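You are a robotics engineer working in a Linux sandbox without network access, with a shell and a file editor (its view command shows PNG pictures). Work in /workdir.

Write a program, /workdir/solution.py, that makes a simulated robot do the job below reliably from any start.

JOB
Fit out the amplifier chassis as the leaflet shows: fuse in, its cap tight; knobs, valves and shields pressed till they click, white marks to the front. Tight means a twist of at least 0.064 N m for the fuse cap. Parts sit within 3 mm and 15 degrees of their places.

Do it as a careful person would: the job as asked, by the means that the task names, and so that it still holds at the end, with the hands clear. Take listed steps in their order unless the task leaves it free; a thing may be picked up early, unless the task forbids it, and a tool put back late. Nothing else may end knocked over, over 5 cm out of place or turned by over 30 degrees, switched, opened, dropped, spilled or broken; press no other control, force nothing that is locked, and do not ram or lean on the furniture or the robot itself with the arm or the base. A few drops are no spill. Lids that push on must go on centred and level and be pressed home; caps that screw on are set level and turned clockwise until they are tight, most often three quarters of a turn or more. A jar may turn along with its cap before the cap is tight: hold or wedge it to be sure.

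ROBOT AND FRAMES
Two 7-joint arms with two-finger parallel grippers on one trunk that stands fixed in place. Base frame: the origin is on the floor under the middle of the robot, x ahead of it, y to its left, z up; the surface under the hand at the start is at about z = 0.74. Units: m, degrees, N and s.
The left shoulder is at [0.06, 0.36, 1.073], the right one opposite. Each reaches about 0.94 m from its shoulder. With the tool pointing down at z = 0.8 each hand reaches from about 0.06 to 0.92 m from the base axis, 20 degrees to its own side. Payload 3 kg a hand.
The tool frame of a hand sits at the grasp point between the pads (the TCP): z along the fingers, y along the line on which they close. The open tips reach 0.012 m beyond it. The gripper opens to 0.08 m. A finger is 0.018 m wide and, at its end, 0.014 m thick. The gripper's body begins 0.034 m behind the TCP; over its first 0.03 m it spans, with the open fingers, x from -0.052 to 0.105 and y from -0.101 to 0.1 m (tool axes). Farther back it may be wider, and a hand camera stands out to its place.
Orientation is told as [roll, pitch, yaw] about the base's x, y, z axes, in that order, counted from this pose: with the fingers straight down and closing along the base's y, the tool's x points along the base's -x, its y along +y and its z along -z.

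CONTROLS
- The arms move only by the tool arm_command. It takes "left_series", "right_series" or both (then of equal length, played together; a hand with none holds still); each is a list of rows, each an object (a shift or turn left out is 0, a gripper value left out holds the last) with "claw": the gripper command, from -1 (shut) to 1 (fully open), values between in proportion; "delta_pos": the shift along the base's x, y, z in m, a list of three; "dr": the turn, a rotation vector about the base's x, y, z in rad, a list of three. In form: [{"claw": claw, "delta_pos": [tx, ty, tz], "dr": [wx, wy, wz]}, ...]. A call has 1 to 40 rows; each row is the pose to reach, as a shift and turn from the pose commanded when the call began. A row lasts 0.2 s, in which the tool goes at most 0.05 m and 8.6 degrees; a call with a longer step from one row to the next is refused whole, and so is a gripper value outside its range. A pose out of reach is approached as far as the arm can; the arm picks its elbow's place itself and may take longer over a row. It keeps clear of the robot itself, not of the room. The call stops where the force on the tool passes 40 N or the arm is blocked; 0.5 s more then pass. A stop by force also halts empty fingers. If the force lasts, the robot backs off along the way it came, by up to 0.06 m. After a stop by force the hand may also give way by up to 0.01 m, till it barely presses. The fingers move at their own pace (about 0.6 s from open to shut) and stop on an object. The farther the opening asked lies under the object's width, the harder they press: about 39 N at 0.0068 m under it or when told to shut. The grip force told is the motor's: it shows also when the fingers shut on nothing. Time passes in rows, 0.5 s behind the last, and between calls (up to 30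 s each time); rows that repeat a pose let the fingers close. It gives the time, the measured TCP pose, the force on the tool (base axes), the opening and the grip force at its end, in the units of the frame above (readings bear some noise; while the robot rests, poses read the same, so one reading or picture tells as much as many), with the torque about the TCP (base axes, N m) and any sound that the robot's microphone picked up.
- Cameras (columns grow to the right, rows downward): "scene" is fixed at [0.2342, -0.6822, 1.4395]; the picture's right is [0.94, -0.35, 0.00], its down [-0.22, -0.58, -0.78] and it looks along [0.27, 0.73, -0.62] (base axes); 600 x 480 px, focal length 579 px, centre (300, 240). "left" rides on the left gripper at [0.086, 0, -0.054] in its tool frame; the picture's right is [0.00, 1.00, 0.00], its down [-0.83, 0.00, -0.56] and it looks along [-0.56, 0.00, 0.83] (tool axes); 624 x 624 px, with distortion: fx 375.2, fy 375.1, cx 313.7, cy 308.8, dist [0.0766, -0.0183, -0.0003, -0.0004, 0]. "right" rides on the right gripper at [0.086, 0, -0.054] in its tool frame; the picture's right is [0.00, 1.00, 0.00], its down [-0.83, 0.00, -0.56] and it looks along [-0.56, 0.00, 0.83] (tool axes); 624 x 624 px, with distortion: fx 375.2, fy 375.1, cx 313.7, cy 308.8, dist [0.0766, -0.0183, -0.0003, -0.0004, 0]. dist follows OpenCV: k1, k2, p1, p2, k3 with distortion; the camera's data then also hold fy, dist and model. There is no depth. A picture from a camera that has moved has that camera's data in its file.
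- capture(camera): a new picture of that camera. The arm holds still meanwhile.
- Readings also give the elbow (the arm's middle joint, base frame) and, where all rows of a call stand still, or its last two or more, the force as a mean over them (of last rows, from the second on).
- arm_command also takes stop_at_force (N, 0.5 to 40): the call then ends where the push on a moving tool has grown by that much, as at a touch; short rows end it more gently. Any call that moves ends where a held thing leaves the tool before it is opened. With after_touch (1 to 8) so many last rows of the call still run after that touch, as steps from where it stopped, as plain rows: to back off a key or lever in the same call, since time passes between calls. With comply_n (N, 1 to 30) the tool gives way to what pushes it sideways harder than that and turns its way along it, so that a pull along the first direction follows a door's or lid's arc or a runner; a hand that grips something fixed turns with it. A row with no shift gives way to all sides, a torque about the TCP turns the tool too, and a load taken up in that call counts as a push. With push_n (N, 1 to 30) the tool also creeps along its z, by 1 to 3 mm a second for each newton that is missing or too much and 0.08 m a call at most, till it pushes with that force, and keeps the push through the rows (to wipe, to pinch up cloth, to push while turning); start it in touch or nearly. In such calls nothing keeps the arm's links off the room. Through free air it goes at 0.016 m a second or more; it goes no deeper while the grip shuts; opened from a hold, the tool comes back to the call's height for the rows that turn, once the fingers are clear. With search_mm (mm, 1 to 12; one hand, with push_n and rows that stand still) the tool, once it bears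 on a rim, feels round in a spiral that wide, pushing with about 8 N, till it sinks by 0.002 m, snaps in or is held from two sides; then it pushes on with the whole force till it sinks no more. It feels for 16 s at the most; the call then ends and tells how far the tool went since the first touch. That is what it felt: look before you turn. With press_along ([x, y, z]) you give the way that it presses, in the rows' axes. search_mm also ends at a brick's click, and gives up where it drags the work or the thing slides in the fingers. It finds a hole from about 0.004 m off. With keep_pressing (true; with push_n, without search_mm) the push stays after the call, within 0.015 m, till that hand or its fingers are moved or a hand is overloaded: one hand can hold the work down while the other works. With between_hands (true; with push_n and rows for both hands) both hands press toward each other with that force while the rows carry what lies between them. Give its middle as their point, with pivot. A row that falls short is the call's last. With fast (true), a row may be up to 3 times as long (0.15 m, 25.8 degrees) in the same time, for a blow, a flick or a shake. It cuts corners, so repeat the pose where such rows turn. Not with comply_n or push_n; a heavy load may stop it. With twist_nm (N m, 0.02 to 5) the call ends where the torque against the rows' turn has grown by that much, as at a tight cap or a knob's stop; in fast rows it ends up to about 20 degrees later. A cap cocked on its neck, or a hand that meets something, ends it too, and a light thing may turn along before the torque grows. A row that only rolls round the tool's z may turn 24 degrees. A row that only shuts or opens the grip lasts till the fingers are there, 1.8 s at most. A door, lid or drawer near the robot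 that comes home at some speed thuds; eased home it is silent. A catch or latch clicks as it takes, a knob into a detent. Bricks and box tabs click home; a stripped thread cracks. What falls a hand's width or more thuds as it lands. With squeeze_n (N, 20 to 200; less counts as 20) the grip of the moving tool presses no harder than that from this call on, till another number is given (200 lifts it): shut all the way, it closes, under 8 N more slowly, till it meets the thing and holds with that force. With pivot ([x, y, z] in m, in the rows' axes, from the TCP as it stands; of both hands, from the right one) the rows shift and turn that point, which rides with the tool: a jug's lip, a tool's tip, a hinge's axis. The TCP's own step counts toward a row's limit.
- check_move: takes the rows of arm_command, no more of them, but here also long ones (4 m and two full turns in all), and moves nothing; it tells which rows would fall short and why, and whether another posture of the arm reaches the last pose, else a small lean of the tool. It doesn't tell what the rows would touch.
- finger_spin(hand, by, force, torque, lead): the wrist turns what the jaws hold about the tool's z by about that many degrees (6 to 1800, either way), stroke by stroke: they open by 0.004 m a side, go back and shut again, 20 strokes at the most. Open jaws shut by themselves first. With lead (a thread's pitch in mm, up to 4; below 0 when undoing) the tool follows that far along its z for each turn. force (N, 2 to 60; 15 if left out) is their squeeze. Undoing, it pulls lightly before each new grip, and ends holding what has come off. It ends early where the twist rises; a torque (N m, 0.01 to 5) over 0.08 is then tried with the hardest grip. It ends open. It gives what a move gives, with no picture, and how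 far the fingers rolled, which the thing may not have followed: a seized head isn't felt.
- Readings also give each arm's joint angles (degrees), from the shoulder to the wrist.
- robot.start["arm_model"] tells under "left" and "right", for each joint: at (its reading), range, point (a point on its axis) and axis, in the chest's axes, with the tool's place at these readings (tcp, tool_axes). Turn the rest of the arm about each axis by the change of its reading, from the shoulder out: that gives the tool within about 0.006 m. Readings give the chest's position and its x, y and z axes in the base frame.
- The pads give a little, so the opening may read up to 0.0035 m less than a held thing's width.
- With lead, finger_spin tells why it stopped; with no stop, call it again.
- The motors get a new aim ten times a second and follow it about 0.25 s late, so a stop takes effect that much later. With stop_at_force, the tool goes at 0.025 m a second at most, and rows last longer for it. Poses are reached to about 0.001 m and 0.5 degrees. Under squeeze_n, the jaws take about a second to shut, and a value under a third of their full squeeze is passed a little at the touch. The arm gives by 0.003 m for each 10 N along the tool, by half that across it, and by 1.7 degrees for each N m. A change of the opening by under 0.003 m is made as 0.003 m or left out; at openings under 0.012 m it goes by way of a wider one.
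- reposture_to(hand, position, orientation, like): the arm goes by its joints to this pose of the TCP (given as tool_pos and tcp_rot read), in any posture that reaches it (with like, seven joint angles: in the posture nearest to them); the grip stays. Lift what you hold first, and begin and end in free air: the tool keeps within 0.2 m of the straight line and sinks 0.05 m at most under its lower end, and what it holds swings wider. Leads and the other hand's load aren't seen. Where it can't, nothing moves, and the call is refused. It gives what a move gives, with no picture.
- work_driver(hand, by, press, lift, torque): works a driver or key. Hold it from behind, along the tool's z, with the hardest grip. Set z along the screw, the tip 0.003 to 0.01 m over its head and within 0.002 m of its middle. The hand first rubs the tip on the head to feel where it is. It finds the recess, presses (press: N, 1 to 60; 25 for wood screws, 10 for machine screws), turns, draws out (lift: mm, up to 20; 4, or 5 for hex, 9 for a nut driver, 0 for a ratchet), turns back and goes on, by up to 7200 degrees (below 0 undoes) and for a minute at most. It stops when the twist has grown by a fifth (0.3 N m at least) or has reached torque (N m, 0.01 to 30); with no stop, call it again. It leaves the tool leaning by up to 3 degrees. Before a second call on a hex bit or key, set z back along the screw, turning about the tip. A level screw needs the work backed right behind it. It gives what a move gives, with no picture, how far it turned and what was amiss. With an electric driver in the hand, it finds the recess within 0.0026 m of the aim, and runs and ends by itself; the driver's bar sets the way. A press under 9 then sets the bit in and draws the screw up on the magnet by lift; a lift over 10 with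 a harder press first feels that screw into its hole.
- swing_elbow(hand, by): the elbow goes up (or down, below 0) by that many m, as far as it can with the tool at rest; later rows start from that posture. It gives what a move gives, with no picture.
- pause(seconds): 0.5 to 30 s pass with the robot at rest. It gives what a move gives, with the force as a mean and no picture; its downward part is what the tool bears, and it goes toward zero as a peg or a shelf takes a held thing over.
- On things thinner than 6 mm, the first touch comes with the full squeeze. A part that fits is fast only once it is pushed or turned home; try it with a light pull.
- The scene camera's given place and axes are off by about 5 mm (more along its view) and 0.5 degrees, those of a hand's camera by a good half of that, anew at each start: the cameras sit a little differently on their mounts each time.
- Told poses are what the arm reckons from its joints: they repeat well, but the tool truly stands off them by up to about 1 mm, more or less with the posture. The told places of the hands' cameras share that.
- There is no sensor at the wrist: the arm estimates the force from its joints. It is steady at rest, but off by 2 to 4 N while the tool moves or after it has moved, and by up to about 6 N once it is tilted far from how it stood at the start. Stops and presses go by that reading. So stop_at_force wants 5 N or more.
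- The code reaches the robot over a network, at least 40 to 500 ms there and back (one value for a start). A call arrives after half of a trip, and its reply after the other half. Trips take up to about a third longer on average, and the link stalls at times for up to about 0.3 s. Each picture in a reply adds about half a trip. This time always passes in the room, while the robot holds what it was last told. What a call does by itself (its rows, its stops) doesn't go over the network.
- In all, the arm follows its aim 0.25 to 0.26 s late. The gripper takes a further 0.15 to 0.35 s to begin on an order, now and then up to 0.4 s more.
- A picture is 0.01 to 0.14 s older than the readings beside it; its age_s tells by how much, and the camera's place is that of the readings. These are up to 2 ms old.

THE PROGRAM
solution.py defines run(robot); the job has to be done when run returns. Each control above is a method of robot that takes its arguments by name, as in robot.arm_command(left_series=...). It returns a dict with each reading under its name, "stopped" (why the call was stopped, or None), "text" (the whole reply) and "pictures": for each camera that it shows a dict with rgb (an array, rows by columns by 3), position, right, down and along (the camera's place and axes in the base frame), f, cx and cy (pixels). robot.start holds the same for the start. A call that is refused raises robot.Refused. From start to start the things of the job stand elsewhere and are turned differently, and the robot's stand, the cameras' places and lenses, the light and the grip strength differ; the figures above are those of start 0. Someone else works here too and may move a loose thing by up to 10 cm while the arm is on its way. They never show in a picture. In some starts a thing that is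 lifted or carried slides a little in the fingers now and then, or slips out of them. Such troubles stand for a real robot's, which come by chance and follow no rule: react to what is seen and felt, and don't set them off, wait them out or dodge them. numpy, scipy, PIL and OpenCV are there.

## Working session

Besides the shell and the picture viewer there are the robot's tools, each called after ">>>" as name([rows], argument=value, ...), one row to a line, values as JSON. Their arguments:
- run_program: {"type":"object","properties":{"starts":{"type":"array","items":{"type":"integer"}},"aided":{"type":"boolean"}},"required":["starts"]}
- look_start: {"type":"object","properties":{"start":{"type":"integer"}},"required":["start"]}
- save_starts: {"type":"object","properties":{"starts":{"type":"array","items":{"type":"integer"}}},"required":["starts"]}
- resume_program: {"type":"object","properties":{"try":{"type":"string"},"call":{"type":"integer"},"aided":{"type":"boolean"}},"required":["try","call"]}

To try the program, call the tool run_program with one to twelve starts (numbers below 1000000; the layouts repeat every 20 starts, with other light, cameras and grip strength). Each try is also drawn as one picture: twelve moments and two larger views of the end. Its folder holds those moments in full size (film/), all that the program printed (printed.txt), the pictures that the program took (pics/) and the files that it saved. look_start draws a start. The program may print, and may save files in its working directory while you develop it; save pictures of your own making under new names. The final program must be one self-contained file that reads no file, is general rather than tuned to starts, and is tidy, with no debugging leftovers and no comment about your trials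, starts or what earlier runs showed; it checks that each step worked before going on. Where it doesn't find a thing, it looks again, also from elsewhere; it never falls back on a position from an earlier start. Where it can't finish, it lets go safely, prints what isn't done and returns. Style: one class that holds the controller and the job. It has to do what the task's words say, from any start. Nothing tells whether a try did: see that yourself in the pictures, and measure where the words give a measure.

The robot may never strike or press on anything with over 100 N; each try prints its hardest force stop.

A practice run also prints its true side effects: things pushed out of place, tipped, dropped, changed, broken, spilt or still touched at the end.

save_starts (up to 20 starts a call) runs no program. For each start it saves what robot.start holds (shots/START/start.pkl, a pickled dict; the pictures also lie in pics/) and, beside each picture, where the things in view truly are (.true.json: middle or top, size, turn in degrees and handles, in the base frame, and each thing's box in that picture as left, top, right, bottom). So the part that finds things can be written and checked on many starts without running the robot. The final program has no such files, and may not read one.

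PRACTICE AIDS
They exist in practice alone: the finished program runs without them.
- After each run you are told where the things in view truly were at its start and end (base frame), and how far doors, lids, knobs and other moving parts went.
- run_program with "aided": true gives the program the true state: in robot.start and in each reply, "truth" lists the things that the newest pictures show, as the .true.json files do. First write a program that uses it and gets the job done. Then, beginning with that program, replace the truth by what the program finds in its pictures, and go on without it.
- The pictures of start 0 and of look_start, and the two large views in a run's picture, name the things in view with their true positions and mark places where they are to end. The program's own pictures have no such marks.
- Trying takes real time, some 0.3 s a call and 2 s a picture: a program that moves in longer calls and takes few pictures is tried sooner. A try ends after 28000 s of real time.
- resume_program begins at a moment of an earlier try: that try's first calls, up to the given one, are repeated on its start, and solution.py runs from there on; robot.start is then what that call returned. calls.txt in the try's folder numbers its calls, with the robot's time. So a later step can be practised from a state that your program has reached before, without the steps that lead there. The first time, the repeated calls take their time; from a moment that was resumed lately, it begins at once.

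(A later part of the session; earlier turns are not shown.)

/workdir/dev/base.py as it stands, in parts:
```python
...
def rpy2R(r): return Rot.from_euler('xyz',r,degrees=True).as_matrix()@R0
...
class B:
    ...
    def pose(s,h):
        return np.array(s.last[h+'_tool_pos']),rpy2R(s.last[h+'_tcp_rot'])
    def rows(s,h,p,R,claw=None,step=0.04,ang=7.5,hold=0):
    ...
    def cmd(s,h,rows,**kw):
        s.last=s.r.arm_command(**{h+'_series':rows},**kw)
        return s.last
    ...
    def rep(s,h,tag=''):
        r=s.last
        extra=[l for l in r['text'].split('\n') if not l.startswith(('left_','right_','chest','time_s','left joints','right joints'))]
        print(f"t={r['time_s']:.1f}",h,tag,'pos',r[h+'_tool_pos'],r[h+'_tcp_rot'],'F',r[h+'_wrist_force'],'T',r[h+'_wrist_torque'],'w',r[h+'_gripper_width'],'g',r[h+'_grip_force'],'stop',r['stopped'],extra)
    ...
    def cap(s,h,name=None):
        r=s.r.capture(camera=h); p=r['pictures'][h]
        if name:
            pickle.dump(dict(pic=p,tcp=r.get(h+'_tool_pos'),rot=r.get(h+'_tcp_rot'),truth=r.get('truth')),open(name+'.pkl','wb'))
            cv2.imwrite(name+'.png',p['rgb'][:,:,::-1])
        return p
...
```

View /workdir/pics/m.png

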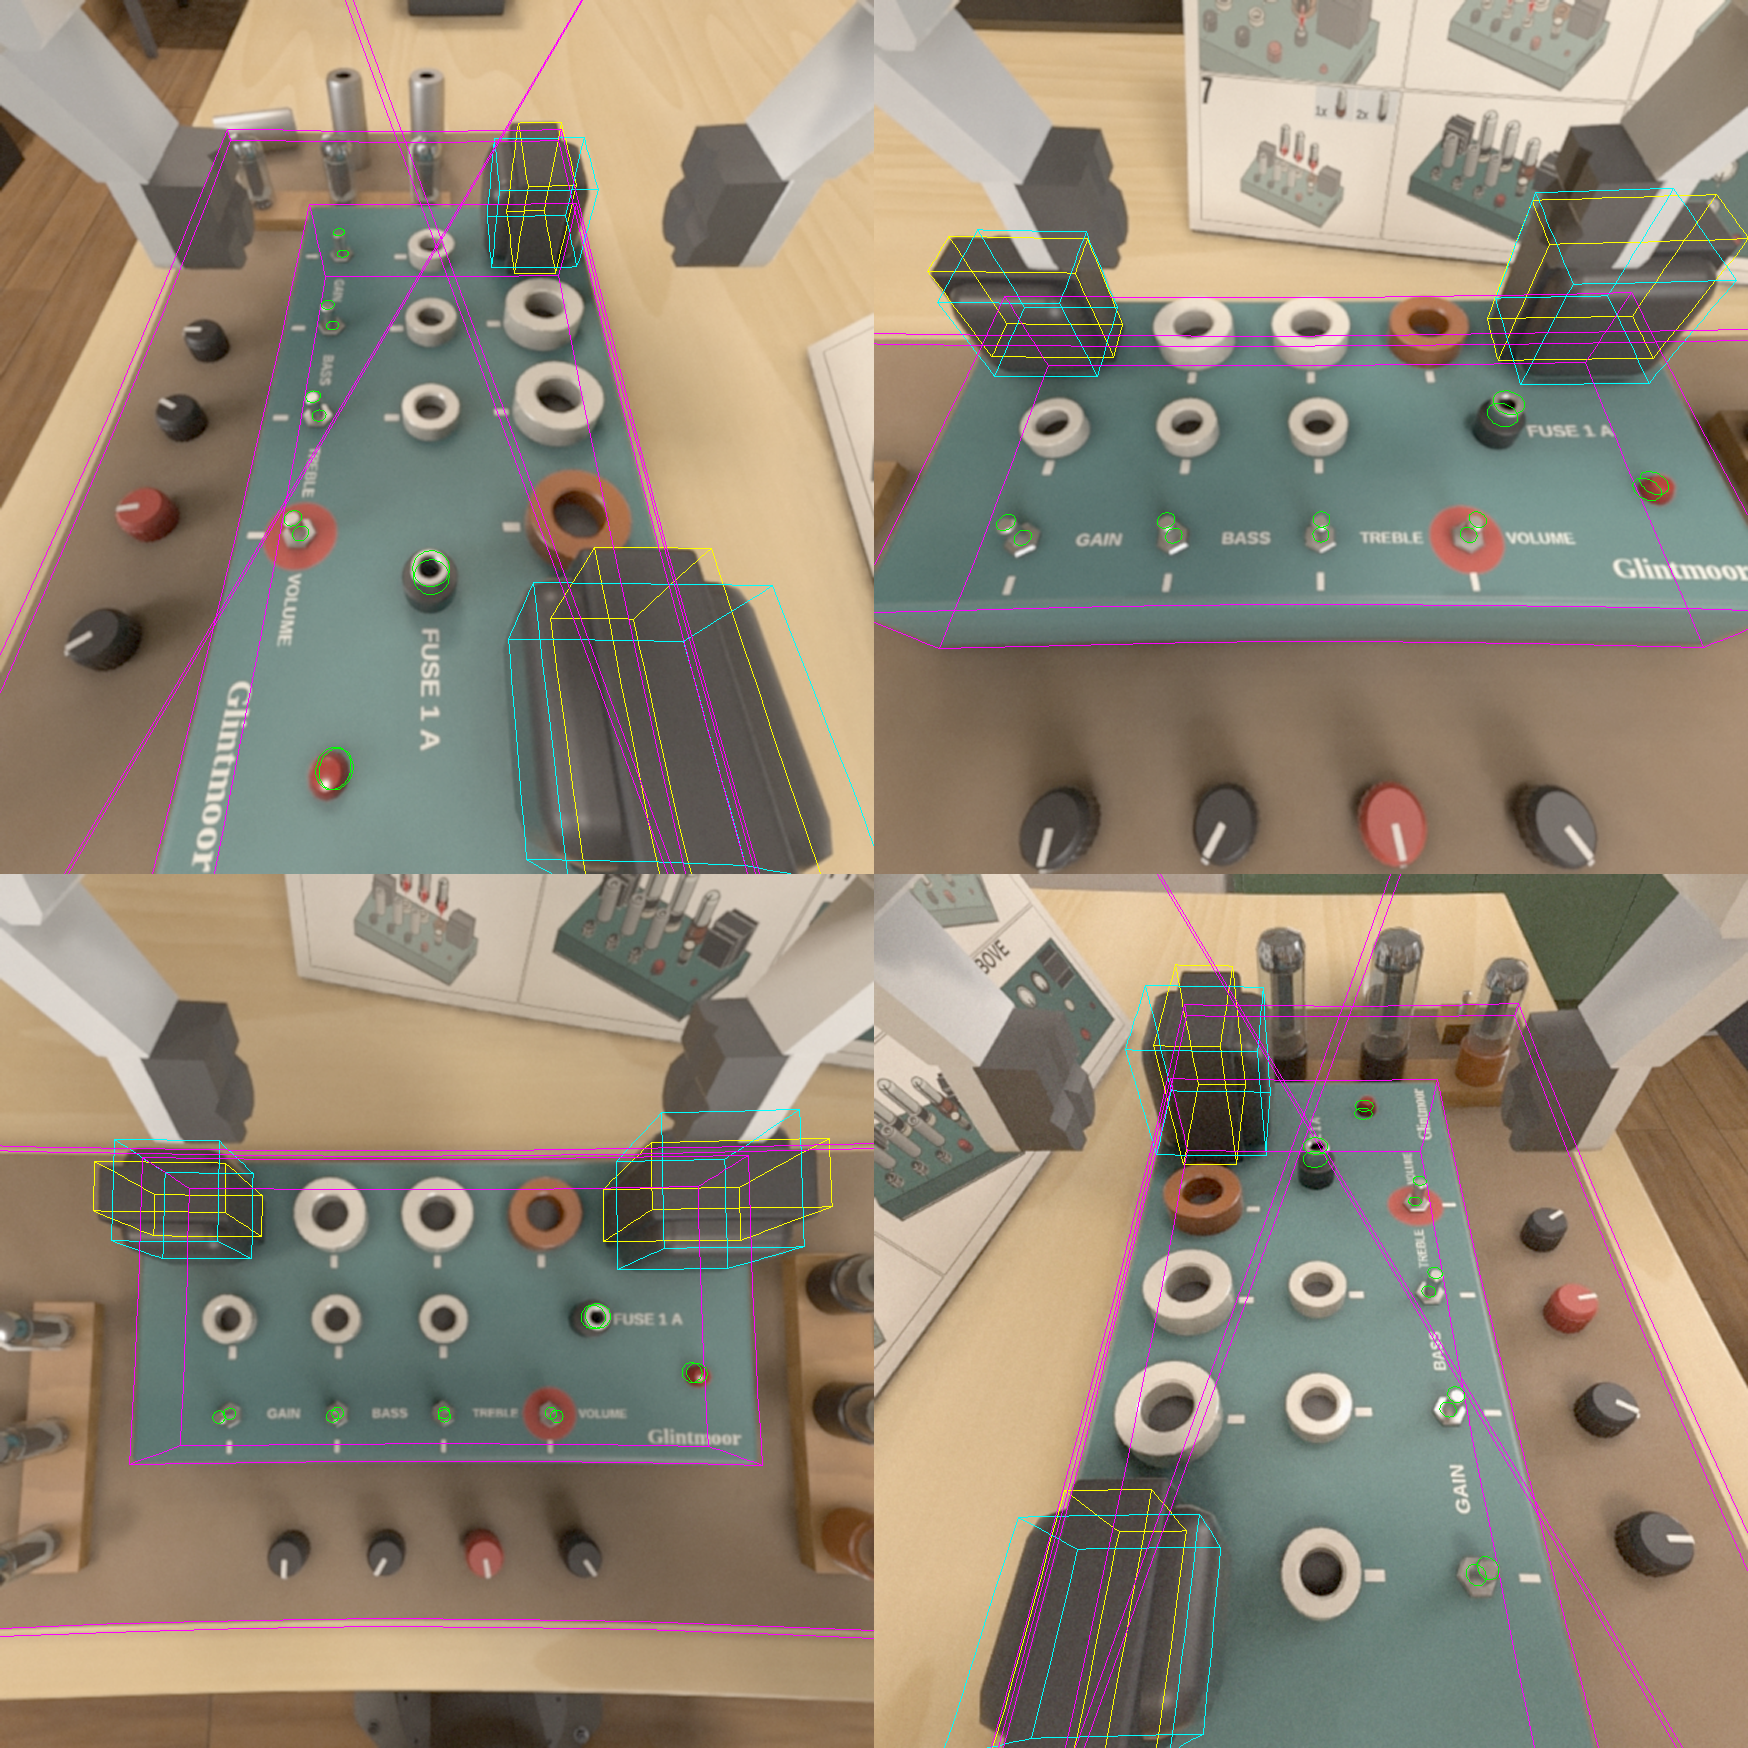

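```bash
cd /workdir; cat dev/base.py > solution.py; cat >> solution.py <<'E'
def run(robot):
    b=B(robot); h='right'
    b.rep(h)
    p0,_=b.pose(h)
    def tz():
        r=b.last; t=[x for x in r.get('truth',[]) if 'cap' in x['name']]
        return f"z {r['right_tool_pos']} yaw {r['right_tcp_rot'][2]} F {r['right_wrist_force']} Tz {r['right_wrist_torque'][2]} w {r['right_gripper_width']} {[l for l in r['text'].split(chr(10)) if 'heard' in l or 'mean' in l]} {str(r['stopped'])[:70]} cap {[(x['yaw'],x['foot_top_z'],x['centre']) for x in t]}"
    for s in range(9):
        for k in range(4):
            b.cmd(h,[dict(dr=[0,0,np.radians(-7.5)]),dict(dr=[0,0,np.radians(-15)])]+[dict(dr=[0,0,np.radians(-15)])]*2,push_n=4)
            print(s,k,tz())
        b.cmd(h,[dict(claw=0.028/0.04-1)])
        b.cmd(h,[dict(dr=[0,0,np.radians(20*k)]) for k in (1,2,3)]); print('back',tz())
        b.cmd(h,[dict(claw=-1)]); print('shut',tz())
    b.cap(h,'c')
E
```

```text
(no output)
```

>>> resume_program(try="007_start12", call=38, aided=true)

```text
start 12: the program ran to its end; ended at 126 s after 64 calls; force stops 0; side effects: chassis lid is still touched; picture: runs/008_start12/film.png
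truly, at the start (base frame, m): long fuse middle [0.465, -0.235, 0.765], turned -90.0 degrees; black pointer knob middle [0.466, 0.15, 0.757], turned 145.0 degrees; black pointer knob middle [0.45, -0.01, 0.757], turned -55.0 degrees; black pointer knob middle [0.469, 0.091, 0.757], turned -10.0 degrees; red pointer knob middle [0.45, 0.046, 0.757], turned -80.0 degrees; small valve middle [0.46, 0.295, 0.779], turned -90.0 degrees; valve shield middle [0.46, 0.37, 0.779], turned -90.0 degrees; small valve middle [0.52, 0.295, 0.779], turned -120.0 degrees; valve shield middle [0.52, 0.37, 0.779], turned -90.0 degrees; small valve middle [0.58, 0.295, 0.779], turned -75.0 degrees; valve shield middle [0.58, 0.37, 0.779], turned -90.0 degrees; power valve middle [0.605, -0.158, 0.8], turned -70.0 degrees; power valve middle [0.535, -0.158, 0.8], turned -90.0 degrees; rectifier valve middle [0.465, -0.158, 0.792], turned -125.0 degrees; fuse cap middle [0.595, -0.263, 0.761], turned -155.0 degrees; amplifier chassis middle [0.59, 0.07, 0.806], turned -90.0 degrees
truly, at the end (base frame, m): black pointer knob middle [0.466, 0.15, 0.757], turned 145.0 degrees; black pointer knob middle [0.45, -0.01, 0.757], turned -55.0 degrees; black pointer knob middle [0.469, 0.091, 0.757], turned -10.0 degrees; red pointer knob middle [0.45, 0.046, 0.757], turned -80.0 degrees; small valve middle [0.46, 0.295, 0.779], turned -90.0 degrees; valve shield middle [0.46, 0.37, 0.779], turned -90.0 degrees; small valve middle [0.52, 0.295, 0.779], turned -120.0 degrees; valve shield middle [0.52, 0.37, 0.779], turned -90.0 degrees; small valve middle [0.58, 0.295, 0.779], turned -75.0 degrees; valve shield middle [0.58, 0.37, 0.779], turned -90.0 degrees; power valve middle [0.605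, -0.158, 0.8], turned -70.0 degrees; power valve middle [0.535, -0.158, 0.8], turned -90.0 degrees; rectifier valve middle [0.465, -0.158, 0.792], turned -125.0 degrees; fuse cap middle [0.584, -0.005, 0.826], turned -51.0 degrees; amplifier chassis middle [0.59, 0.07, 0.806], turned -90.0 degrees; brown parts board middle [0.55, 0.07, 0.752], turned -90.0 degrees
84, -0.005, 0.826])]
7 0 z [0.5843, -0.0051, 0.8226] yaw -14.9 F [0.0, -0.9, 3.7] Tz 0.17 w 0.019 ['left_mean force: [-0.03, -1.85, -0.38]', 'right_mean force: [0.14, -0.89, 3.75]'] None cap [(52.0, [0.814, 0.838], [0.584, -0.005, 0.826])]
7 1 z [0.5843, -0.0052, 0.8225] yaw -30.1 F [-0.6, -0.9, 3.6] Tz 0.29 w 0.019 ['left_mean force: [-0.02, -1.82, -0.38]', 'right_mean force: [-0.96, -0.93, 3.84]'] None cap [(37.0, [0.814, 0.838], [0.584, -0.005, 0.826])]
7 2 z [0.5843, -0.0053, 0.8225] yaw -44.9 F [-1.5, -0.5, 4.0] Tz 0.21 w 0.019 ['left_mean force: [-0.04, -1.85, -0.37]', 'right_mean force: [-1.53, -0.54, 4.05]'] None cap [(22.0, [0.814, 0.838], [0.584, -0.005, 0.826])]
7 3 z [0.5842, -0.0053, 0.8224] yaw -59.9 F [-2.5, -2.1, 3.9] Tz 0.09 w 0.019 ['left_mean force: [-0.05, -1.84, -0.34]', 'right_mean force: [-2.42, -2.21, 3.86]'] None cap [(7.0, [0.814, 0.838], [0.584, -0.005, 0.826])]
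back z [0.5846, -0.0061, 0.8199] yaw 0.3 F [-0.4, 0.6, -0.8] Tz 0.03 w 0.0282 [] None cap [(7.0, [0.814, 0.838], [0.584, -0.005, 0.826])]
shut z [0.5845, -0.0051, 0.8198] yaw -0.1 F [2.8, 0.6, -0.7] Tz 0.05 w 0.0204 ['left_mean force: [-0.08, -1.84, -0.3]', 'right_mean force: [1.38, 0.5, -0.64]'] None cap [(8.0, [0.814, 0.838], [0.584, -0.005, 0.826])]
8 0 z [0.5845, -0.0052, 0.8198] yaw -15.0 F [1.5, 1.2, 4.3] Tz 0.07 w 0.0201 ['left_mean force: [-0.08, -1.85, -0.31]', 'right_mean force: [1.26, 0.77, 5.01]'] None cap [(-7.0, [0.814, 0.838], [0.584, -0.005, 0.826])]
8 1 z [0.5844, -0.0053, 0.8197] yaw -30.0 F [1.0, -2.2, 3.7] Tz 0.11 w 0.0201 ['left_mean force: [-0.09, -1.83, -0.35]', 'right_mean force: [0.82, -2.35, 3.98]'] None cap [(-21.0, [0.814, 0.837], [0.584, -0.005, 0.826])]
8 2 z [0.5843, -0.0054, 0.8197] yaw -45.1 F [0.1, -2.0, 3.6] Tz 0.06 w 0.0201 ['left_mean force: [-0.09, -1.86, -0.37]', 'right_mean force: [-0.06, -1.93, 3.62]'] None cap [(-36.0, [0.814, 0.837], [0.584, -0.005, 0.826])]
8 3 z [0.5842, -0.0054, 0.8196] yaw -60.0 F [-1.0, -2.3, 4.0] Tz 0.04 w 0.0201 ['left_mean force: [-0.1, -1.84, -0.39]', 'right_mean force: [-1.45, -2.37, 4.84]'] None cap [(-51.0, [0.814, 0.837], [0.584, -0.005, 0.826])]
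back z [0.5843, -0.005, 0.8183] yaw 0.3 F [-0.1, 0.0, 0.8] Tz 0.23 w 0.0282 [] None cap [(-51.0, [0.814, 0.837], [0.584, -0.005, 0.826])]
shut z [0.5842, -0.005, 0.8183] yaw 0.2 F [-0.1, 0.0, -0.3] Tz 0.24 w 0.0204 ['left_mean force: [-0.09, -1.89, -0.59]', 'right_mean force: [-0.14, -0.08, -0.11]'] None cap [(-51.0, [0.814, 0.837], [0.584, -0.005, 0.826])]
```

```bash
cd /workdir; d=$(ls -d runs/* | tail -1); cat $d/printed.txt
```

```text
t=42.3 right  pos [0.5838, -0.005, 0.8362] [0.1, 0.0, 0.1] F [-0.7, -1.5, 3.0] T [-0.02, 0.09, 0.16] w 0.0201 g 34.9 stop None []
0 0 z [0.5839, -0.005, 0.8361] yaw -14.8 F [-0.6, -2.3, 3.5] Tz 0.21 w 0.0201 ['left_mean force: [-0.39, -1.86, -0.48]', 'right_mean force: [-0.46, -2.4, 3.46]'] None cap [(108.0, [0.816, 0.84], [0.584, -0.005, 0.828])]
0 1 z [0.5839, -0.005, 0.836] yaw -29.9 F [-2.2, -2.1, 3.9] Tz 0.19 w 0.0201 ['left_mean force: [-0.38, -1.85, -0.48]', 'right_mean force: [-2.05, -1.51, 3.7]'] None cap [(92.0, [0.816, 0.839], [0.584, -0.005, 0.828])]
0 2 z [0.584, -0.0051, 0.8359] yaw -45.1 F [-1.5, -2.0, 4.1] Tz 0.14 w 0.0201 ['left_mean force: [-0.39, -1.85, -0.46]', 'right_mean force: [-1.41, -1.94, 4.11]'] None cap [(77.0, [0.816, 0.839], [0.584, -0.005, 0.828])]
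0 3 z [0.5839, -0.0051, 0.8359] yaw -59.7 F [-0.7, -1.9, 4.7] Tz 0.2 w 0.0201 ['left_mean force: [-0.4, -1.84, -0.48]', 'right_mean force: [-0.75, -1.88, 4.71]'] None cap [(62.0, [0.816, 0.839], [0.584, -0.005, 0.828])]
back z [0.5842, -0.0049, 0.8341] yaw 0.2 F [0.0, -0.1, -0.3] Tz 0.15 w 0.0279 [] None cap [(62.0, [0.816, 0.839], [0.584, -0.005, 0.828])]
shut z [0.5843, -0.0049, 0.8343] yaw 0.0 F [3.6, 2.4, 0.6] Tz 0.17 w 0.0194 ['left_mean force: [-0.26, -1.87, -0.35]', 'right_mean force: [2.34, 1.6, 0.38]'] None cap [(63.0, [0.816, 0.839], [0.584, -0.005, 0.828])]
1 0 z [0.5843, -0.005, 0.8342] yaw -15.1 F [2.1, -0.5, 3.4] Tz 0.15 w 0.0194 ['left_mean force: [-0.16, -1.82, -0.37]', 'right_mean force: [2.4, -0.06, 3.27]'] None cap [(49.0, [0.816, 0.839], [0.584, -0.005, 0.828])]
1 1 z [0.5843, -0.0052, 0.8341] yaw -29.8 F [-1.3, -2.2, 5.3] Tz 0.13 w 0.0194 ['left_mean force: [-0.15, -1.83, -0.37]', 'right_mean force: [-0.97, -1.86, 4.57]'] None cap [(34.0, [0.816, 0.839], [0.584, -0.005, 0.827])]
1 2 z [0.5842, -0.0053, 0.8341] yaw -45.1 F [-0.3, -1.8, 3.1] Tz 0.05 w 0.0194 ['left_mean force: [-0.11, -1.88, -0.36]', 'right_mean force: [-0.6, -1.93, 3.5]'] None cap [(20.0, [0.816, 0.839], [0.584, -0.005, 0.827])]
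1 3 z [0.5842, -0.0056, 0.8339] yaw -59.8 F [-0.8, -1.5, 5.1] Tz 0.13 w 0.0194 ['left_mean force: [-0.13, -1.88, -0.38]', 'right_mean force: [-1.06, -1.78, 5.45]'] None cap [(5.0, [0.816, 0.839], [0.584, -0.005, 0.827])]
back z [0.5847, -0.0056, 0.8325] yaw 0.3 F [-0.8, -0.5, 0.0] Tz 0.19 w 0.0282 [] None cap [(6.0, [0.816, 0.839], [0.584, -0.005, 0.827])]
shut z [0.5844, -0.005, 0.8326] yaw 0.2 F [-0.4, 2.1, 0.2] Tz 0.22 w 0.0201 ['left_mean force: [-0.12, -1.81, -0.41]', 'right_mean force: [-0.44, 1.02, 0.14]'] None cap [(6.0, [0.816, 0.839], [0.584, -0.005, 0.827])]
2 0 z [0.5843, -0.0051, 0.8325] yaw -14.9 F [-1.8, -1.1, 3.5] Tz 0.2 w 0.0204 ['left_mean force: [-0.13, -1.85, -0.41]', 'right_mean force: [-1.89, -1.08, 3.67]'] None cap [(-9.0, [0.815, 0.839], [0.584, -0.005, 0.827])]
2 1 z [0.5843, -0.0052, 0.8324] yaw -30.0 F [-1.7, -1.4, 4.0] Tz 0.22 w 0.0204 ['left_mean force: [-0.13, -1.83, -0.41]', 'right_mean force: [-1.51, -1.28, 4.08]'] None cap [(-24.0, [0.815, 0.839], [0.584, -0.005, 0.827])]
2 2 z [0.5842, -0.0053, 0.8323] yaw -44.9 F [-1.6, -0.3, 5.3] Tz 0.15 w 0.0204 ['left_mean force: [-0.11, -1.83, -0.39]', 'right_mean force: [-1.6, -0.41, 5.16]'] None cap [(-39.0, [0.815, 0.839], [0.584, -0.005, 0.827])]
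2 3 z [0.5841, -0.0053, 0.8322] yaw -60.1 F [-0.3, -0.3, 3.4] Tz 0.12 w 0.0204 ['left_mean force: [-0.11, -1.84, -0.4]', 'right_mean force: [-0.67, -0.7, 4.38]'] None cap [(-54.0, [0.815, 0.839], [0.584, -0.005, 0.827])]
back z [0.5843, -0.0055, 0.8311] yaw 0.4 F [-0.4, -0.4, -0.1] Tz 0.05 w 0.0282 [] None cap [(-54.0, [0.815, 0.839], [0.584, -0.005, 0.827])]
shut z [0.5844, -0.0049, 0.8311] yaw 0.2 F [0.0, 2.5, 0.1] Tz 0.14 w 0.0204 ['left_mean force: [-0.08, -1.77, -0.24]', 'right_mean force: [-0.17, 1.14, 0.01]'] None cap [(-54.0, [0.815, 0.839], [0.584, -0.005, 0.827])]
3 0 z [0.5843, -0.0051, 0.831] yaw -15.0 F [1.2, 1.7, 2.9] Tz 0.19 w 0.0204 ['left_mean force: [-0.11, -1.79, -0.24]', 'right_mean force: [0.84, 1.28, 3.76]'] None cap [(-70.0, [0.815, 0.839], [0.584, -0.005, 0.827])]
3 1 z [0.5843, -0.0052, 0.8309] yaw -29.7 F [-1.6, -1.6, 4.1] Tz 0.1 w 0.0204 ['left_mean force: [-0.13, -1.77, -0.24]', 'right_mean force: [-1.43, -1.45, 3.88]'] None cap [(-85.0, [0.815, 0.839], [0.584, -0.005, 0.827])]
3 2 z [0.5843, -0.0053, 0.8308] yaw -45.1 F [-1.4, -1.4, 3.9] Tz 0.13 w 0.0201 ['left_mean force: [-0.12, -1.8, -0.29]', 'right_mean force: [-1.48, -1.58, 4.11]'] None cap [(-101.0, [0.815, 0.839], [0.584, -0.005, 0.827])]
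3 3 z [0.5842, -0.0054, 0.8308] yaw -59.8 F [-1.6, 0.2, 4.0] Tz 0.14 w 0.0201 ['left_mean force: [-0.12, -1.78, -0.3]', 'right_mean force: [-1.62, 0.13, 3.87]'] None cap [(-115.0, [0.815, 0.839], [0.584, -0.005, 0.827])]
back z [0.5845, -0.005, 0.829] yaw 0.2 F [-0.4, 0.4, -0.2] Tz 0.1 w 0.0282 [] None cap [(-115.0, [0.815, 0.839], [0.584, -0.005, 0.827])]
shut z [0.5843, -0.0047, 0.8289] yaw 0.0 F [-0.2, 0.9, -0.1] Tz 0.1 w 0.019 ['left_mean force: [-0.02, -1.88, -0.41]', 'right_mean force: [-0.42, 0.53, 0.05]'] None cap [(-114.0, [0.815, 0.839], [0.584, -0.005, 0.827])]
4 0 z [0.5843, -0.0048, 0.8288] yaw -15.1 F [-1.9, -1.7, 4.4] Tz 0.15 w 0.019 ['left_mean force: [0.01, -1.87, -0.4]', 'right_mean force: [-1.98, -1.89, 4.64]'] None cap [(-129.0, [0.815, 0.839], [0.584, -0.005, 0.827])]
4 1 z [0.5843, -0.0048, 0.8287] yaw -30.1 F [-2.4, -2.6, 3.3] Tz 0.22 w 0.019 ['left_mean force: [0.01, -1.88, -0.51]', 'right_mean force: [-2.59, -1.94, 3.4]'] None cap [(-144.0, [0.815, 0.838], [0.584, -0.005, 0.827])]
4 2 z [0.5842, -0.0049, 0.8287] yaw -45.0 F [-2.5, -0.7, 3.5] Tz 0.23 w 0.019 ['left_mean force: [0.03, -1.88, -0.55]', 'right_mean force: [-2.73, -0.85, 4.01]'] None cap [(-158.0, [0.815, 0.838], [0.584, -0.005, 0.827])]
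4 3 z [0.5842, -0.0049, 0.8286] yaw -60.0 F [-2.0, -1.6, 3.8] Tz 0.11 w 0.019 ['left_mean force: [0.02, -1.86, -0.56]', 'right_mean force: [-2.17, -1.53, 3.73]'] None cap [(-173.0, [0.815, 0.838], [0.584, -0.005, 0.827])]
back z [0.5847, -0.0053, 0.8261] yaw 0.5 F [-0.2, -0.1, 0.4] Tz 0.17 w 0.0282 [] None cap [(-173.0, [0.815, 0.838], [0.584, -0.005, 0.827])]
shut z [0.584, -0.0048, 0.8261] yaw 0.1 F [0.3, -0.9, 0.9] Tz 0.18 w 0.0204 ['left_mean force: [0.05, -1.94, -0.54]', 'right_mean force: [0.26, -0.94, 0.88]'] None cap [(-173.0, [0.815, 0.838], [0.584, -0.005, 0.827])]
5 0 z [0.584, -0.0049, 0.8261] yaw -15.2 F [-1.0, -2.0, 3.9] Tz 0.13 w 0.0204 ['left_mean force: [0.08, -1.98, -0.48]', 'right_mean force: [-1.05, -2.25, 4.11]'] None cap [(172.0, [0.815, 0.838], [0.584, -0.005, 0.827])]
5 1 z [0.584, -0.0049, 0.826] yaw -30.1 F [-1.9, -1.1, 4.1] Tz 0.23 w 0.0204 ['left_mean force: [0.07, -1.95, -0.48]', 'right_mean force: [-1.6, -0.96, 3.75]'] None cap [(158.0, [0.815, 0.838], [0.584, -0.005, 0.826])]
5 2 z [0.584, -0.0049, 0.8259] yaw -45.2 F [-1.1, -1.3, 4.1] Tz 0.04 w 0.0204 ['left_mean force: [0.06, -1.94, -0.48]', 'right_mean force: [-1.25, -1.47, 3.99]'] None cap [(143.0, [0.815, 0.838], [0.584, -0.005, 0.826])]
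5 3 z [0.584, -0.0049, 0.8258] yaw -60.2 F [-4.0, -1.3, 4.3] Tz 0.16 w 0.0204 ['left_mean force: [0.07, -1.94, -0.5]', 'right_mean force: [-3.06, -1.85, 4.1]'] None cap [(128.0, [0.815, 0.838], [0.584, -0.005, 0.826])]
back z [0.5843, -0.0053, 0.8244] yaw 0.3 F [0.6, -0.4, -0.1] Tz 0.12 w 0.0282 [] None cap [(128.0, [0.815, 0.838], [0.584, -0.005, 0.826])]
shut z [0.5844, -0.0051, 0.8243] yaw 0.1 F [0.1, 0.9, -0.7] Tz 0.19 w 0.0204 ['left_mean force: [0.04, -1.89, -0.43]', 'right_mean force: [0.04, 0.25, -0.62]'] None cap [(128.0, [0.815, 0.838], [0.584, -0.005, 0.826])]
6 0 z [0.5844, -0.0052, 0.8242] yaw -14.9 F [1.7, 1.7, 3.8] Tz 0.16 w 0.0204 ['left_mean force: [0.02, -1.86, -0.46]', 'right_mean force: [1.14, 1.32, 4.63]'] None cap [(113.0, [0.815, 0.838], [0.584, -0.005, 0.826])]
6 1 z [0.5843, -0.0053, 0.8241] yaw -30.1 F [-0.7, -2.1, 4.5] Tz 0.25 w 0.0204 ['left_mean force: [0.03, -1.84, -0.45]', 'right_mean force: [-1.09, -2.06, 4.69]'] None cap [(97.0, [0.814, 0.838], [0.584, -0.005, 0.826])]
6 2 z [0.5843, -0.0054, 0.8241] yaw -44.9 F [-1.7, 0.4, 4.4] Tz 0.31 w 0.0204 ['left_mean force: [0.02, -1.88, -0.43]', 'right_mean force: [-2.18, 0.08, 4.75]'] None cap [(82.0, [0.814, 0.838], [0.584, -0.005, 0.826])]
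6 3 z [0.5842, -0.0055, 0.824] yaw -59.9 F [-0.5, -0.3, 2.5] Tz 0.19 w 0.0204 ['left_mean force: [0.04, -1.87, -0.41]', 'right_mean force: [-1.22, -0.6, 3.72]'] None cap [(67.0, [0.814, 0.838], [0.584, -0.005, 0.826])]
back z [0.5845, -0.0059, 0.8225] yaw 0.3 F [0.3, -0.2, -0.2] Tz 0.16 w 0.0282 [] None cap [(67.0, [0.814, 0.838], [0.584, -0.005, 0.826])]
shut z [0.5843, -0.005, 0.8227] yaw 0.0 F [0.5, 2.2, -0.1] Tz 0.25 w 0.019 ['left_mean force: [0.01, -1.86, -0.37]', 'right_mean force: [0.38, 1.16, -0.17]'] None cap [(67.0, [0.814, 0.838], [0.584, -0.005, 0.826])]
7 0 z [0.5843, -0.0051, 0.8226] yaw -14.9 F [0.0, -0.9, 3.7] Tz 0.17 w 0.019 ['left_mean force: [-0.03, -1.85, -0.38]', 'right_mean force: [0.14, -0.89, 3.75]'] None cap [(52.0, [0.814, 0.838], [0.584, -0.005, 0.826])]
7 1 z [0.5843, -0.0052, 0.8225] yaw -30.1 F [-0.6, -0.9, 3.6] Tz 0.29 w 0.019 ['left_mean force: [-0.02, -1.82, -0.38]', 'right_mean force: [-0.96, -0.93, 3.84]'] None cap [(37.0, [0.814, 0.838], [0.584, -0.005, 0.826])]
7 2 z [0.5843, -0.0053, 0.8225] yaw -44.9 F [-1.5, -0.5, 4.0] Tz 0.21 w 0.019 ['left_mean force: [-0.04, -1.85, -0.37]', 'right_mean force: [-1.53, -0.54, 4.05]'] None cap [(22.0, [0.814, 0.838], [0.584, -0.005, 0.826])]
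7 3 z [0.5842, -0.0053, 0.8224] yaw -59.9 F [-2.5, -2.1, 3.9] Tz 0.09 w 0.019 ['left_mean force: [-0.05, -1.84, -0.34]', 'right_mean force: [-2.42, -2.21, 3.86]'] None cap [(7.0, [0.814, 0.838], [0.584, -0.005, 0.826])]
back z [0.5846, -0.0061, 0.8199] yaw 0.3 F [-0.4, 0.6, -0.8] Tz 0.03 w 0.0282 [] None cap [(7.0, [0.814, 0.838], [0.584, -0.005, 0.826])]
shut z [0.5845, -0.0051, 0.8198] yaw -0.1 F [2.8, 0.6, -0.7] Tz 0.05 w 0.0204 ['left_mean force: [-0.08, -1.84, -0.3]', 'right_mean force: [1.38, 0.5, -0.64]'] None cap [(8.0, [0.814, 0.838], [0.584, -0.005, 0.826])]
8 0 z [0.5845, -0.0052, 0.8198] yaw -15.0 F [1.5, 1.2, 4.3] Tz 0.07 w 0.0201 ['left_mean force: [-0.08, -1.85, -0.31]', 'right_mean force: [1.26, 0.77, 5.01]'] None cap [(-7.0, [0.814, 0.838], [0.584, -0.005, 0.826])]
8 1 z [0.5844, -0.0053, 0.8197] yaw -30.0 F [1.0, -2.2, 3.7] Tz 0.11 w 0.0201 ['left_mean force: [-0.09, -1.83, -0.35]', 'right_mean force: [0.82, -2.35, 3.98]'] None cap [(-21.0, [0.814, 0.837], [0.584, -0.005, 0.826])]
8 2 z [0.5843, -0.0054, 0.8197] yaw -45.1 F [0.1, -2.0, 3.6] Tz 0.06 w 0.0201 ['left_mean force: [-0.09, -1.86, -0.37]', 'right_mean force: [-0.06, -1.93, 3.62]'] None cap [(-36.0, [0.814, 0.837], [0.584, -0.005, 0.826])]
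8 3 z [0.5842, -0.0054, 0.8196] yaw -60.0 F [-1.0, -2.3, 4.0] Tz 0.04 w 0.0201 ['left_mean force: [-0.1, -1.84, -0.39]', 'right_mean force: [-1.45, -2.37, 4.84]'] None cap [(-51.0, [0.814, 0.837], [0.584, -0.005, 0.826])]
back z [0.5843, -0.005, 0.8183] yaw 0.3 F [-0.1, 0.0, 0.8] Tz 0.23 w 0.0282 [] None cap [(-51.0, [0.814, 0.837], [0.584, -0.005, 0.826])]
shut z [0.5842, -0.005, 0.8183] yaw 0.2 F [-0.1, 0.0, -0.3] Tz 0.24 w 0.0204 ['left_mean force: [-0.09, -1.89, -0.59]', 'right_mean force: [-0.14, -0.08, -0.11]'] None cap [(-51.0, [0.814, 0.837], [0.584, -0.005, 0.826])]
```

```bash
cd /workdir; cat dev/base.py > solution.py; cat >> solution.py <<'E'
def run(robot):
    b=B(robot); h='right'
    p0,_=b.pose(h); p0=np.array([0.584,-0.005,0.8345])
    def tz():
        r=b.last; t=[x for x in r.get('truth',[]) if 'cap' in x['name']]
        return f"z {r['right_tool_pos']} yaw {r['right_tcp_rot'][2]} F {r['right_wrist_force']} Tz {r['right_wrist_torque'][2]} w {r['right_gripper_width']} {[l for l in r['text'].split(chr(10)) if 'heard' in l]} {str(r['stopped'])[:70]} cap {[(x['yaw'],x['foot_top_z']) for x in t]}"
    for s in range(15):
        if s<8:
            b.cmd(h,[dict(dr=[0,0,np.radians(-15*k)]) for k in (1,2,3,4)],push_n=4); print(s,tz())
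        else:
          for k in range(6):
            b.cmd(h,[dict(dr=[0,0,np.radians(-5)]),dict(dr=[0,0,np.radians(-10)])])
            print(s,k,tz())
        b.cmd(h,[dict(claw=0.028/0.04-1)])
        b.cmd(h,b.rows(h,p0,rpy2R([0,0,0])))
        b.cmd(h,[dict(claw=-1)]); print('shut',tz())
    b.cap(h,'c')
E
```

```text
(no output)
```

>>> resume_program(try="007_start12", call=38, aided=true)

```text
start 12: the program ran to its end; ended at 168 s after 96 calls; force stops 0; side effects: chassis lid is still touched; picture: runs/009_start12/film.png
truly, at the start (base frame, m): long fuse middle [0.465, -0.235, 0.765], turned -90.0 degrees; black pointer knob middle [0.466, 0.15, 0.757], turned 145.0 degrees; black pointer knob middle [0.45, -0.01, 0.757], turned -55.0 degrees; black pointer knob middle [0.469, 0.091, 0.757], turned -10.0 degrees; red pointer knob middle [0.45, 0.046, 0.757], turned -80.0 degrees; small valve middle [0.46, 0.295, 0.779], turned -90.0 degrees; valve shield middle [0.46, 0.37, 0.779], turned -90.0 degrees; small valve middle [0.52, 0.295, 0.779], turned -120.0 degrees; valve shield middle [0.52, 0.37, 0.779], turned -90.0 degrees; small valve middle [0.58, 0.295, 0.779], turned -75.0 degrees; valve shield middle [0.58, 0.37, 0.779], turned -90.0 degrees; power valve middle [0.605, -0.158, 0.8], turned -70.0 degrees; power valve middle [0.535, -0.158, 0.8], turned -90.0 degrees; rectifier valve middle [0.465, -0.158, 0.792], turned -125.0 degrees; fuse cap middle [0.595, -0.263, 0.761], turned -155.0 degrees; amplifier chassis middle [0.59, 0.07, 0.806], turned -90.0 degrees
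truly, at the end (base frame, m): black pointer knob middle [0.45, -0.01, 0.757], turned -55.0 degrees; black pointer knob middle [0.469, 0.091, 0.757], turned -10.0 degrees; red pointer knob middle [0.45, 0.046, 0.757], turned -80.0 degrees; small valve middle [0.46, 0.295, 0.779], turned -90.0 degrees; valve shield middle [0.46, 0.37, 0.779], turned -90.0 degrees; small valve middle [0.52, 0.295, 0.779], turned -120.0 degrees; valve shield middle [0.52, 0.37, 0.779], turned -90.0 degrees; small valve middle [0.58, 0.295, 0.779], turned -75.0 degrees; valve shield middle [0.58, 0.37, 0.779], turned -90.0 degrees; power valve middle [0.605, -0.158, 0.8], turned -70.0 degrees; power valve middle [0.535, -0.158, 0.8], turned -90.0 degrees; rectifier valve middle [0.465, -0.158, 0.792], turned -125.0 degrees; fuse cap middle [0.584, -0.005, 0.825], turned 124.0 degrees; amplifier chassis middle [0.59, 0.07, 0.806], turned -90.0 degrees; brown parts board middle [0.55, 0.07, 0.752], turned -90.0 degrees; leaflet middle [0.844, 0.032, 0.873], turned -94.0 degrees
.0201 [] None cap [(125.0, [0.813, 0.837])]
12 0 z [0.5841, -0.0049, 0.8345] yaw -9.7 F [-0.4, -0.5, -0.8] Tz 0.31 w 0.0201 [] None cap [(124.0, [0.813, 0.837])]
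12 1 z [0.584, -0.005, 0.8345] yaw -20.1 F [-0.4, -0.6, -0.9] Tz 0.3 w 0.0201 [] None cap [(124.0, [0.813, 0.837])]
12 2 z [0.5843, -0.0051, 0.8344] yaw -29.8 F [-0.7, -0.8, -0.8] Tz 0.19 w 0.0194 [] None cap [(124.0, [0.813, 0.837])]
12 3 z [0.5845, -0.0056, 0.8341] yaw -39.5 F [0.7, -2.7, 0.1] Tz 0.45 w 0.0197 [] None cap [(124.0, [0.813, 0.837])]
12 4 z [0.5844, -0.0056, 0.8341] yaw -49.8 F [1.4, -2.3, -0.1] Tz 0.46 w 0.0201 [] None cap [(124.0, [0.813, 0.837])]
12 5 z [0.5837, -0.0048, 0.8342] yaw -59.9 F [-0.2, 0.1, 0.3] Tz 0.45 w 0.0201 [] None cap [(124.0, [0.813, 0.837])]
shut z [0.5841, -0.0047, 0.8348] yaw -0.1 F [0.6, -1.9, 0.5] Tz 0.16 w 0.0201 [] None cap [(124.0, [0.813, 0.837])]
13 0 z [0.584, -0.0048, 0.8348] yaw -9.8 F [0.3, -0.3, -1.2] Tz 0.35 w 0.0201 [] None cap [(124.0, [0.813, 0.837])]
13 1 z [0.584, -0.0048, 0.8348] yaw -20.1 F [-0.8, -0.9, -1.3] Tz 0.35 w 0.0201 [] None cap [(124.0, [0.813, 0.837])]
13 2 z [0.5839, -0.0048, 0.8347] yaw -29.8 F [-0.3, -0.3, -0.1] Tz 0.36 w 0.0194 [] None cap [(124.0, [0.813, 0.837])]
13 3 z [0.5839, -0.0048, 0.8342] yaw -39.8 F [-0.3, 0.3, -0.5] Tz 0.3 w 0.0197 [] None cap [(124.0, [0.813, 0.837])]
13 4 z [0.584, -0.0049, 0.8342] yaw -49.6 F [0.6, 0.0, -4.3] Tz 0.3 w 0.0201 [] None cap [(124.0, [0.813, 0.837])]
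13 5 z [0.5841, -0.0051, 0.8346] yaw -59.8 F [-0.9, -0.1, -1.5] Tz 0.33 w 0.0201 [] None cap [(124.0, [0.813, 0.837])]
shut z [0.5844, -0.0051, 0.8344] yaw 0.1 F [0.0, -2.7, 0.7] Tz 0.25 w 0.0201 [] None cap [(124.0, [0.813, 0.837])]
14 0 z [0.5843, -0.0049, 0.834] yaw -9.7 F [-0.4, -1.3, -0.1] Tz 0.38 w 0.0201 [] None cap [(124.0, [0.813, 0.837])]
14 1 z [0.5837, -0.0048, 0.8342] yaw -19.8 F [0.3, 0.7, -1.2] Tz 0.27 w 0.0201 [] None cap [(124.0, [0.813, 0.837])]
14 2 z [0.5845, -0.0056, 0.8338] yaw -29.5 F [1.6, -0.9, -0.6] Tz 0.36 w 0.0194 [] None cap [(124.0, [0.813, 0.837])]
14 3 z [0.5842, -0.0053, 0.834] yaw -39.1 F [0.2, -0.9, 1.9] Tz 0.39 w 0.0197 [] None cap [(124.0, [0.813, 0.837])]
14 4 z [0.5841, -0.0052, 0.834] yaw -49.4 F [0.8, -0.3, 0.8] Tz 0.32 w 0.0201 [] None cap [(124.0, [0.813, 0.837])]
14 5 z [0.5841, -0.0052, 0.834] yaw -59.7 F [-0.5, -1.5, 0.5] Tz 0.29 w 0.0201 [] None cap [(124.0, [0.813, 0.837])]
shut z [0.5842, -0.005, 0.835] yaw -0.3 F [-0.3, -0.2, 0.4] Tz 0.13 w 0.0201 [] None cap [(124.0, [0.813, 0.837])]
```

```bash
cd /workdir; d=$(ls -d runs/* | tail -1); cat $d/printed.txt | head -42
```

```text
0 z [0.5839, -0.005, 0.8359] yaw -59.9 F [-3.6, -1.3, 5.6] Tz 0.21 w 0.0201 [] None cap [(62.0, [0.816, 0.839])]
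shut z [0.5847, -0.0051, 0.8325] yaw 0.1 F [-0.1, 1.1, -0.2] Tz 0.13 w 0.0197 [] None cap [(63.0, [0.816, 0.839])]
1 z [0.5844, -0.0056, 0.8322] yaw -60.3 F [-2.1, -0.7, 5.5] Tz 0.17 w 0.0197 [] None cap [(3.0, [0.816, 0.839])]
shut z [0.5841, -0.005, 0.8326] yaw 0.3 F [-1.6, -2.6, -0.1] Tz 0.11 w 0.0201 [] None cap [(3.0, [0.816, 0.839])]
2 z [0.584, -0.0051, 0.8324] yaw -59.8 F [-0.8, -2.0, 3.0] Tz 0.15 w 0.0201 [] None cap [(-57.0, [0.815, 0.839])]
shut z [0.5838, -0.005, 0.8322] yaw 0.0 F [-0.9, -2.2, -0.2] Tz 0.14 w 0.0201 [] None cap [(-58.0, [0.815, 0.839])]
3 z [0.5839, -0.0048, 0.8319] yaw -60.2 F [-0.7, -3.3, 2.9] Tz 0.04 w 0.0201 [] None cap [(-118.0, [0.815, 0.839])]
shut z [0.584, -0.0052, 0.8327] yaw 0.1 F [0.0, -0.5, 0.5] Tz 0.08 w 0.0201 [] None cap [(-118.0, [0.815, 0.839])]
4 z [0.584, -0.0053, 0.8324] yaw -59.9 F [-0.4, -1.1, 2.4] Tz 0.13 w 0.0197 [] None cap [(-178.0, [0.815, 0.838])]
shut z [0.5837, -0.0048, 0.834] yaw 0.0 F [-0.5, -0.7, -0.9] Tz 0.08 w 0.0201 [] None cap [(-178.0, [0.815, 0.838])]
5 z [0.5839, -0.0046, 0.8338] yaw -60.2 F [-2.1, -2.5, 2.8] Tz 0.28 w 0.0201 [] None cap [(122.0, [0.815, 0.838])]
shut z [0.5844, -0.0048, 0.8329] yaw 0.5 F [0.2, 0.3, 1.0] Tz 0.16 w 0.0201 [] None cap [(121.0, [0.815, 0.838])]
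6 z [0.5841, -0.0053, 0.8326] yaw -59.8 F [-1.8, -0.5, 2.9] Tz 0.15 w 0.0197 [] None cap [(61.0, [0.814, 0.838])]
shut z [0.584, -0.005, 0.8325] yaw 0.3 F [-0.6, -0.4, -0.4] Tz 0.07 w 0.0197 [] None cap [(61.0, [0.814, 0.838])]
7 z [0.5841, -0.0051, 0.8323] yaw -60.0 F [-1.8, -2.3, 5.4] Tz 0.3 w 0.0197 [] None cap [(1.0, [0.814, 0.838])]
shut z [0.5844, -0.0049, 0.8332] yaw 0.6 F [-0.5, -1.1, -1.3] Tz 0.1 w 0.0201 [] None cap [(1.0, [0.814, 0.838])]
8 0 z [0.5844, -0.005, 0.8331] yaw -9.4 F [-1.5, -0.2, -0.9] Tz 0.12 w 0.0201 [] None cap [(-9.0, [0.814, 0.838])]
8 1 z [0.5843, -0.005, 0.8331] yaw -19.5 F [-1.0, -0.2, 0.7] Tz 0.05 w 0.0201 [] None cap [(-19.0, [0.814, 0.837])]
8 2 z [0.5843, -0.0051, 0.833] yaw -29.5 F [-0.2, 0.9, 0.0] Tz 0.21 w 0.0201 [] None cap [(-29.0, [0.814, 0.837])]
8 3 z [0.5843, -0.0052, 0.833] yaw -39.5 F [-1.2, -0.6, -0.3] Tz 0.21 w 0.0201 [] None cap [(-39.0, [0.814, 0.837])]
8 4 z [0.5842, -0.0052, 0.833] yaw -49.6 F [0.6, -0.9, 0.5] Tz 0.09 w 0.0201 [] None cap [(-49.0, [0.814, 0.837])]
8 5 z [0.5842, -0.0052, 0.8329] yaw -59.6 F [1.6, -0.5, -1.5] Tz 0.06 w 0.0201 [] None cap [(-59.0, [0.814, 0.837])]
shut z [0.5839, -0.0049, 0.8345] yaw 0.1 F [-0.2, -2.2, 0.5] Tz 0.15 w 0.0197 [] None cap [(-59.0, [0.814, 0.837])]
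9 0 z [0.5839, -0.0049, 0.8345] yaw -9.9 F [-0.9, -1.3, 0.4] Tz 0.2 w 0.0197 [] None cap [(-70.0, [0.814, 0.837])]
9 1 z [0.5839, -0.0049, 0.8344] yaw -19.9 F [0.6, -0.2, 0.0] Tz 0.21 w 0.0197 [] None cap [(-80.0, [0.814, 0.837])]
9 2 z [0.5839, -0.0049, 0.8344] yaw -30.0 F [0.2, -0.8, -0.4] Tz 0.24 w 0.0197 [] None cap [(-90.0, [0.814, 0.837])]
9 3 z [0.584, -0.0049, 0.8344] yaw -40.0 F [1.0, -0.2, -1.1] Tz 0.21 w 0.0197 [] None cap [(-100.0, [0.814, 0.837])]
9 4 z [0.584, -0.0049, 0.8343] yaw -50.1 F [0.7, -1.6, -0.1] Tz 0.14 w 0.0197 [] None cap [(-110.0, [0.814, 0.837])]
9 5 z [0.584, -0.0048, 0.8343] yaw -59.9 F [0.7, -0.4, -0.1] Tz 0.14 w 0.0197 [] None cap [(-120.0, [0.814, 0.837])]
shut z [0.584, -0.0049, 0.8348] yaw -0.2 F [-0.1, -3.0, -0.1] Tz 0.04 w 0.0197 [] None cap [(-119.0, [0.814, 0.837])]
10 0 z [0.584, -0.0049, 0.8347] yaw -10.2 F [0.7, -0.2, -0.6] Tz 0.07 w 0.0197 [] None cap [(-129.0, [0.814, 0.837])]
10 1 z [0.584, -0.0049, 0.8346] yaw -20.2 F [0.6, 0.5, -1.0] Tz 0.1 w 0.0197 [] None cap [(-139.0, [0.813, 0.837])]
10 2 z [0.584, -0.0049, 0.8346] yaw -30.3 F [-0.8, -0.5, 0.3] Tz 0.16 w 0.0194 [] None cap [(-149.0, [0.813, 0.837])]
10 3 z [0.5839, -0.0049, 0.8345] yaw -40.3 F [1.0, -0.3, -0.1] Tz 0.21 w 0.0194 [] None cap [(-158.0, [0.813, 0.837])]
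10 4 z [0.584, -0.0049, 0.8345] yaw -50.0 F [-0.7, 0.9, -0.9] Tz 0.19 w 0.0194 [] None cap [(-168.0, [0.813, 0.837])]
10 5 z [0.584, -0.0048, 0.8344] yaw -60.1 F [0.7, 0.1, -0.7] Tz 0.15 w 0.0194 [] None cap [(-177.0, [0.813, 0.837])]
shut z [0.5839, -0.0049, 0.8348] yaw -0.1 F [0.2, -2.2, 0.3] Tz 0.11 w 0.0201 [] None cap [(-177.0, [0.813, 0.837])]
11 0 z [0.5839, -0.0049, 0.8348] yaw -10.0 F [-0.3, -0.4, -0.5] Tz 0.14 w 0.0201 [] None cap [(173.0, [0.813, 0.837])]
11 1 z [0.5839, -0.0049, 0.8348] yaw -20.1 F [-0.1, -0.7, 0.3] Tz 0.22 w 0.0201 [] None cap [(163.0, [0.813, 0.837])]
11 2 z [0.584, -0.0049, 0.8348] yaw -30.0 F [0.4, -0.4, -1.5] Tz 0.11 w 0.0201 [] None cap [(153.0, [0.813, 0.837])]
11 3 z [0.584, -0.0049, 0.8347] yaw -40.0 F [0.1, -0.7, 0.7] Tz 0.03 w 0.0201 [] None cap [(144.0, [0.813, 0.837])]
11 4 z [0.584, -0.0049, 0.8347] yaw -50.0 F [-0.3, 0.2, -0.8] Tz 0.15 w 0.0201 [] None cap [(134.0, [0.813, 0.837])]
```

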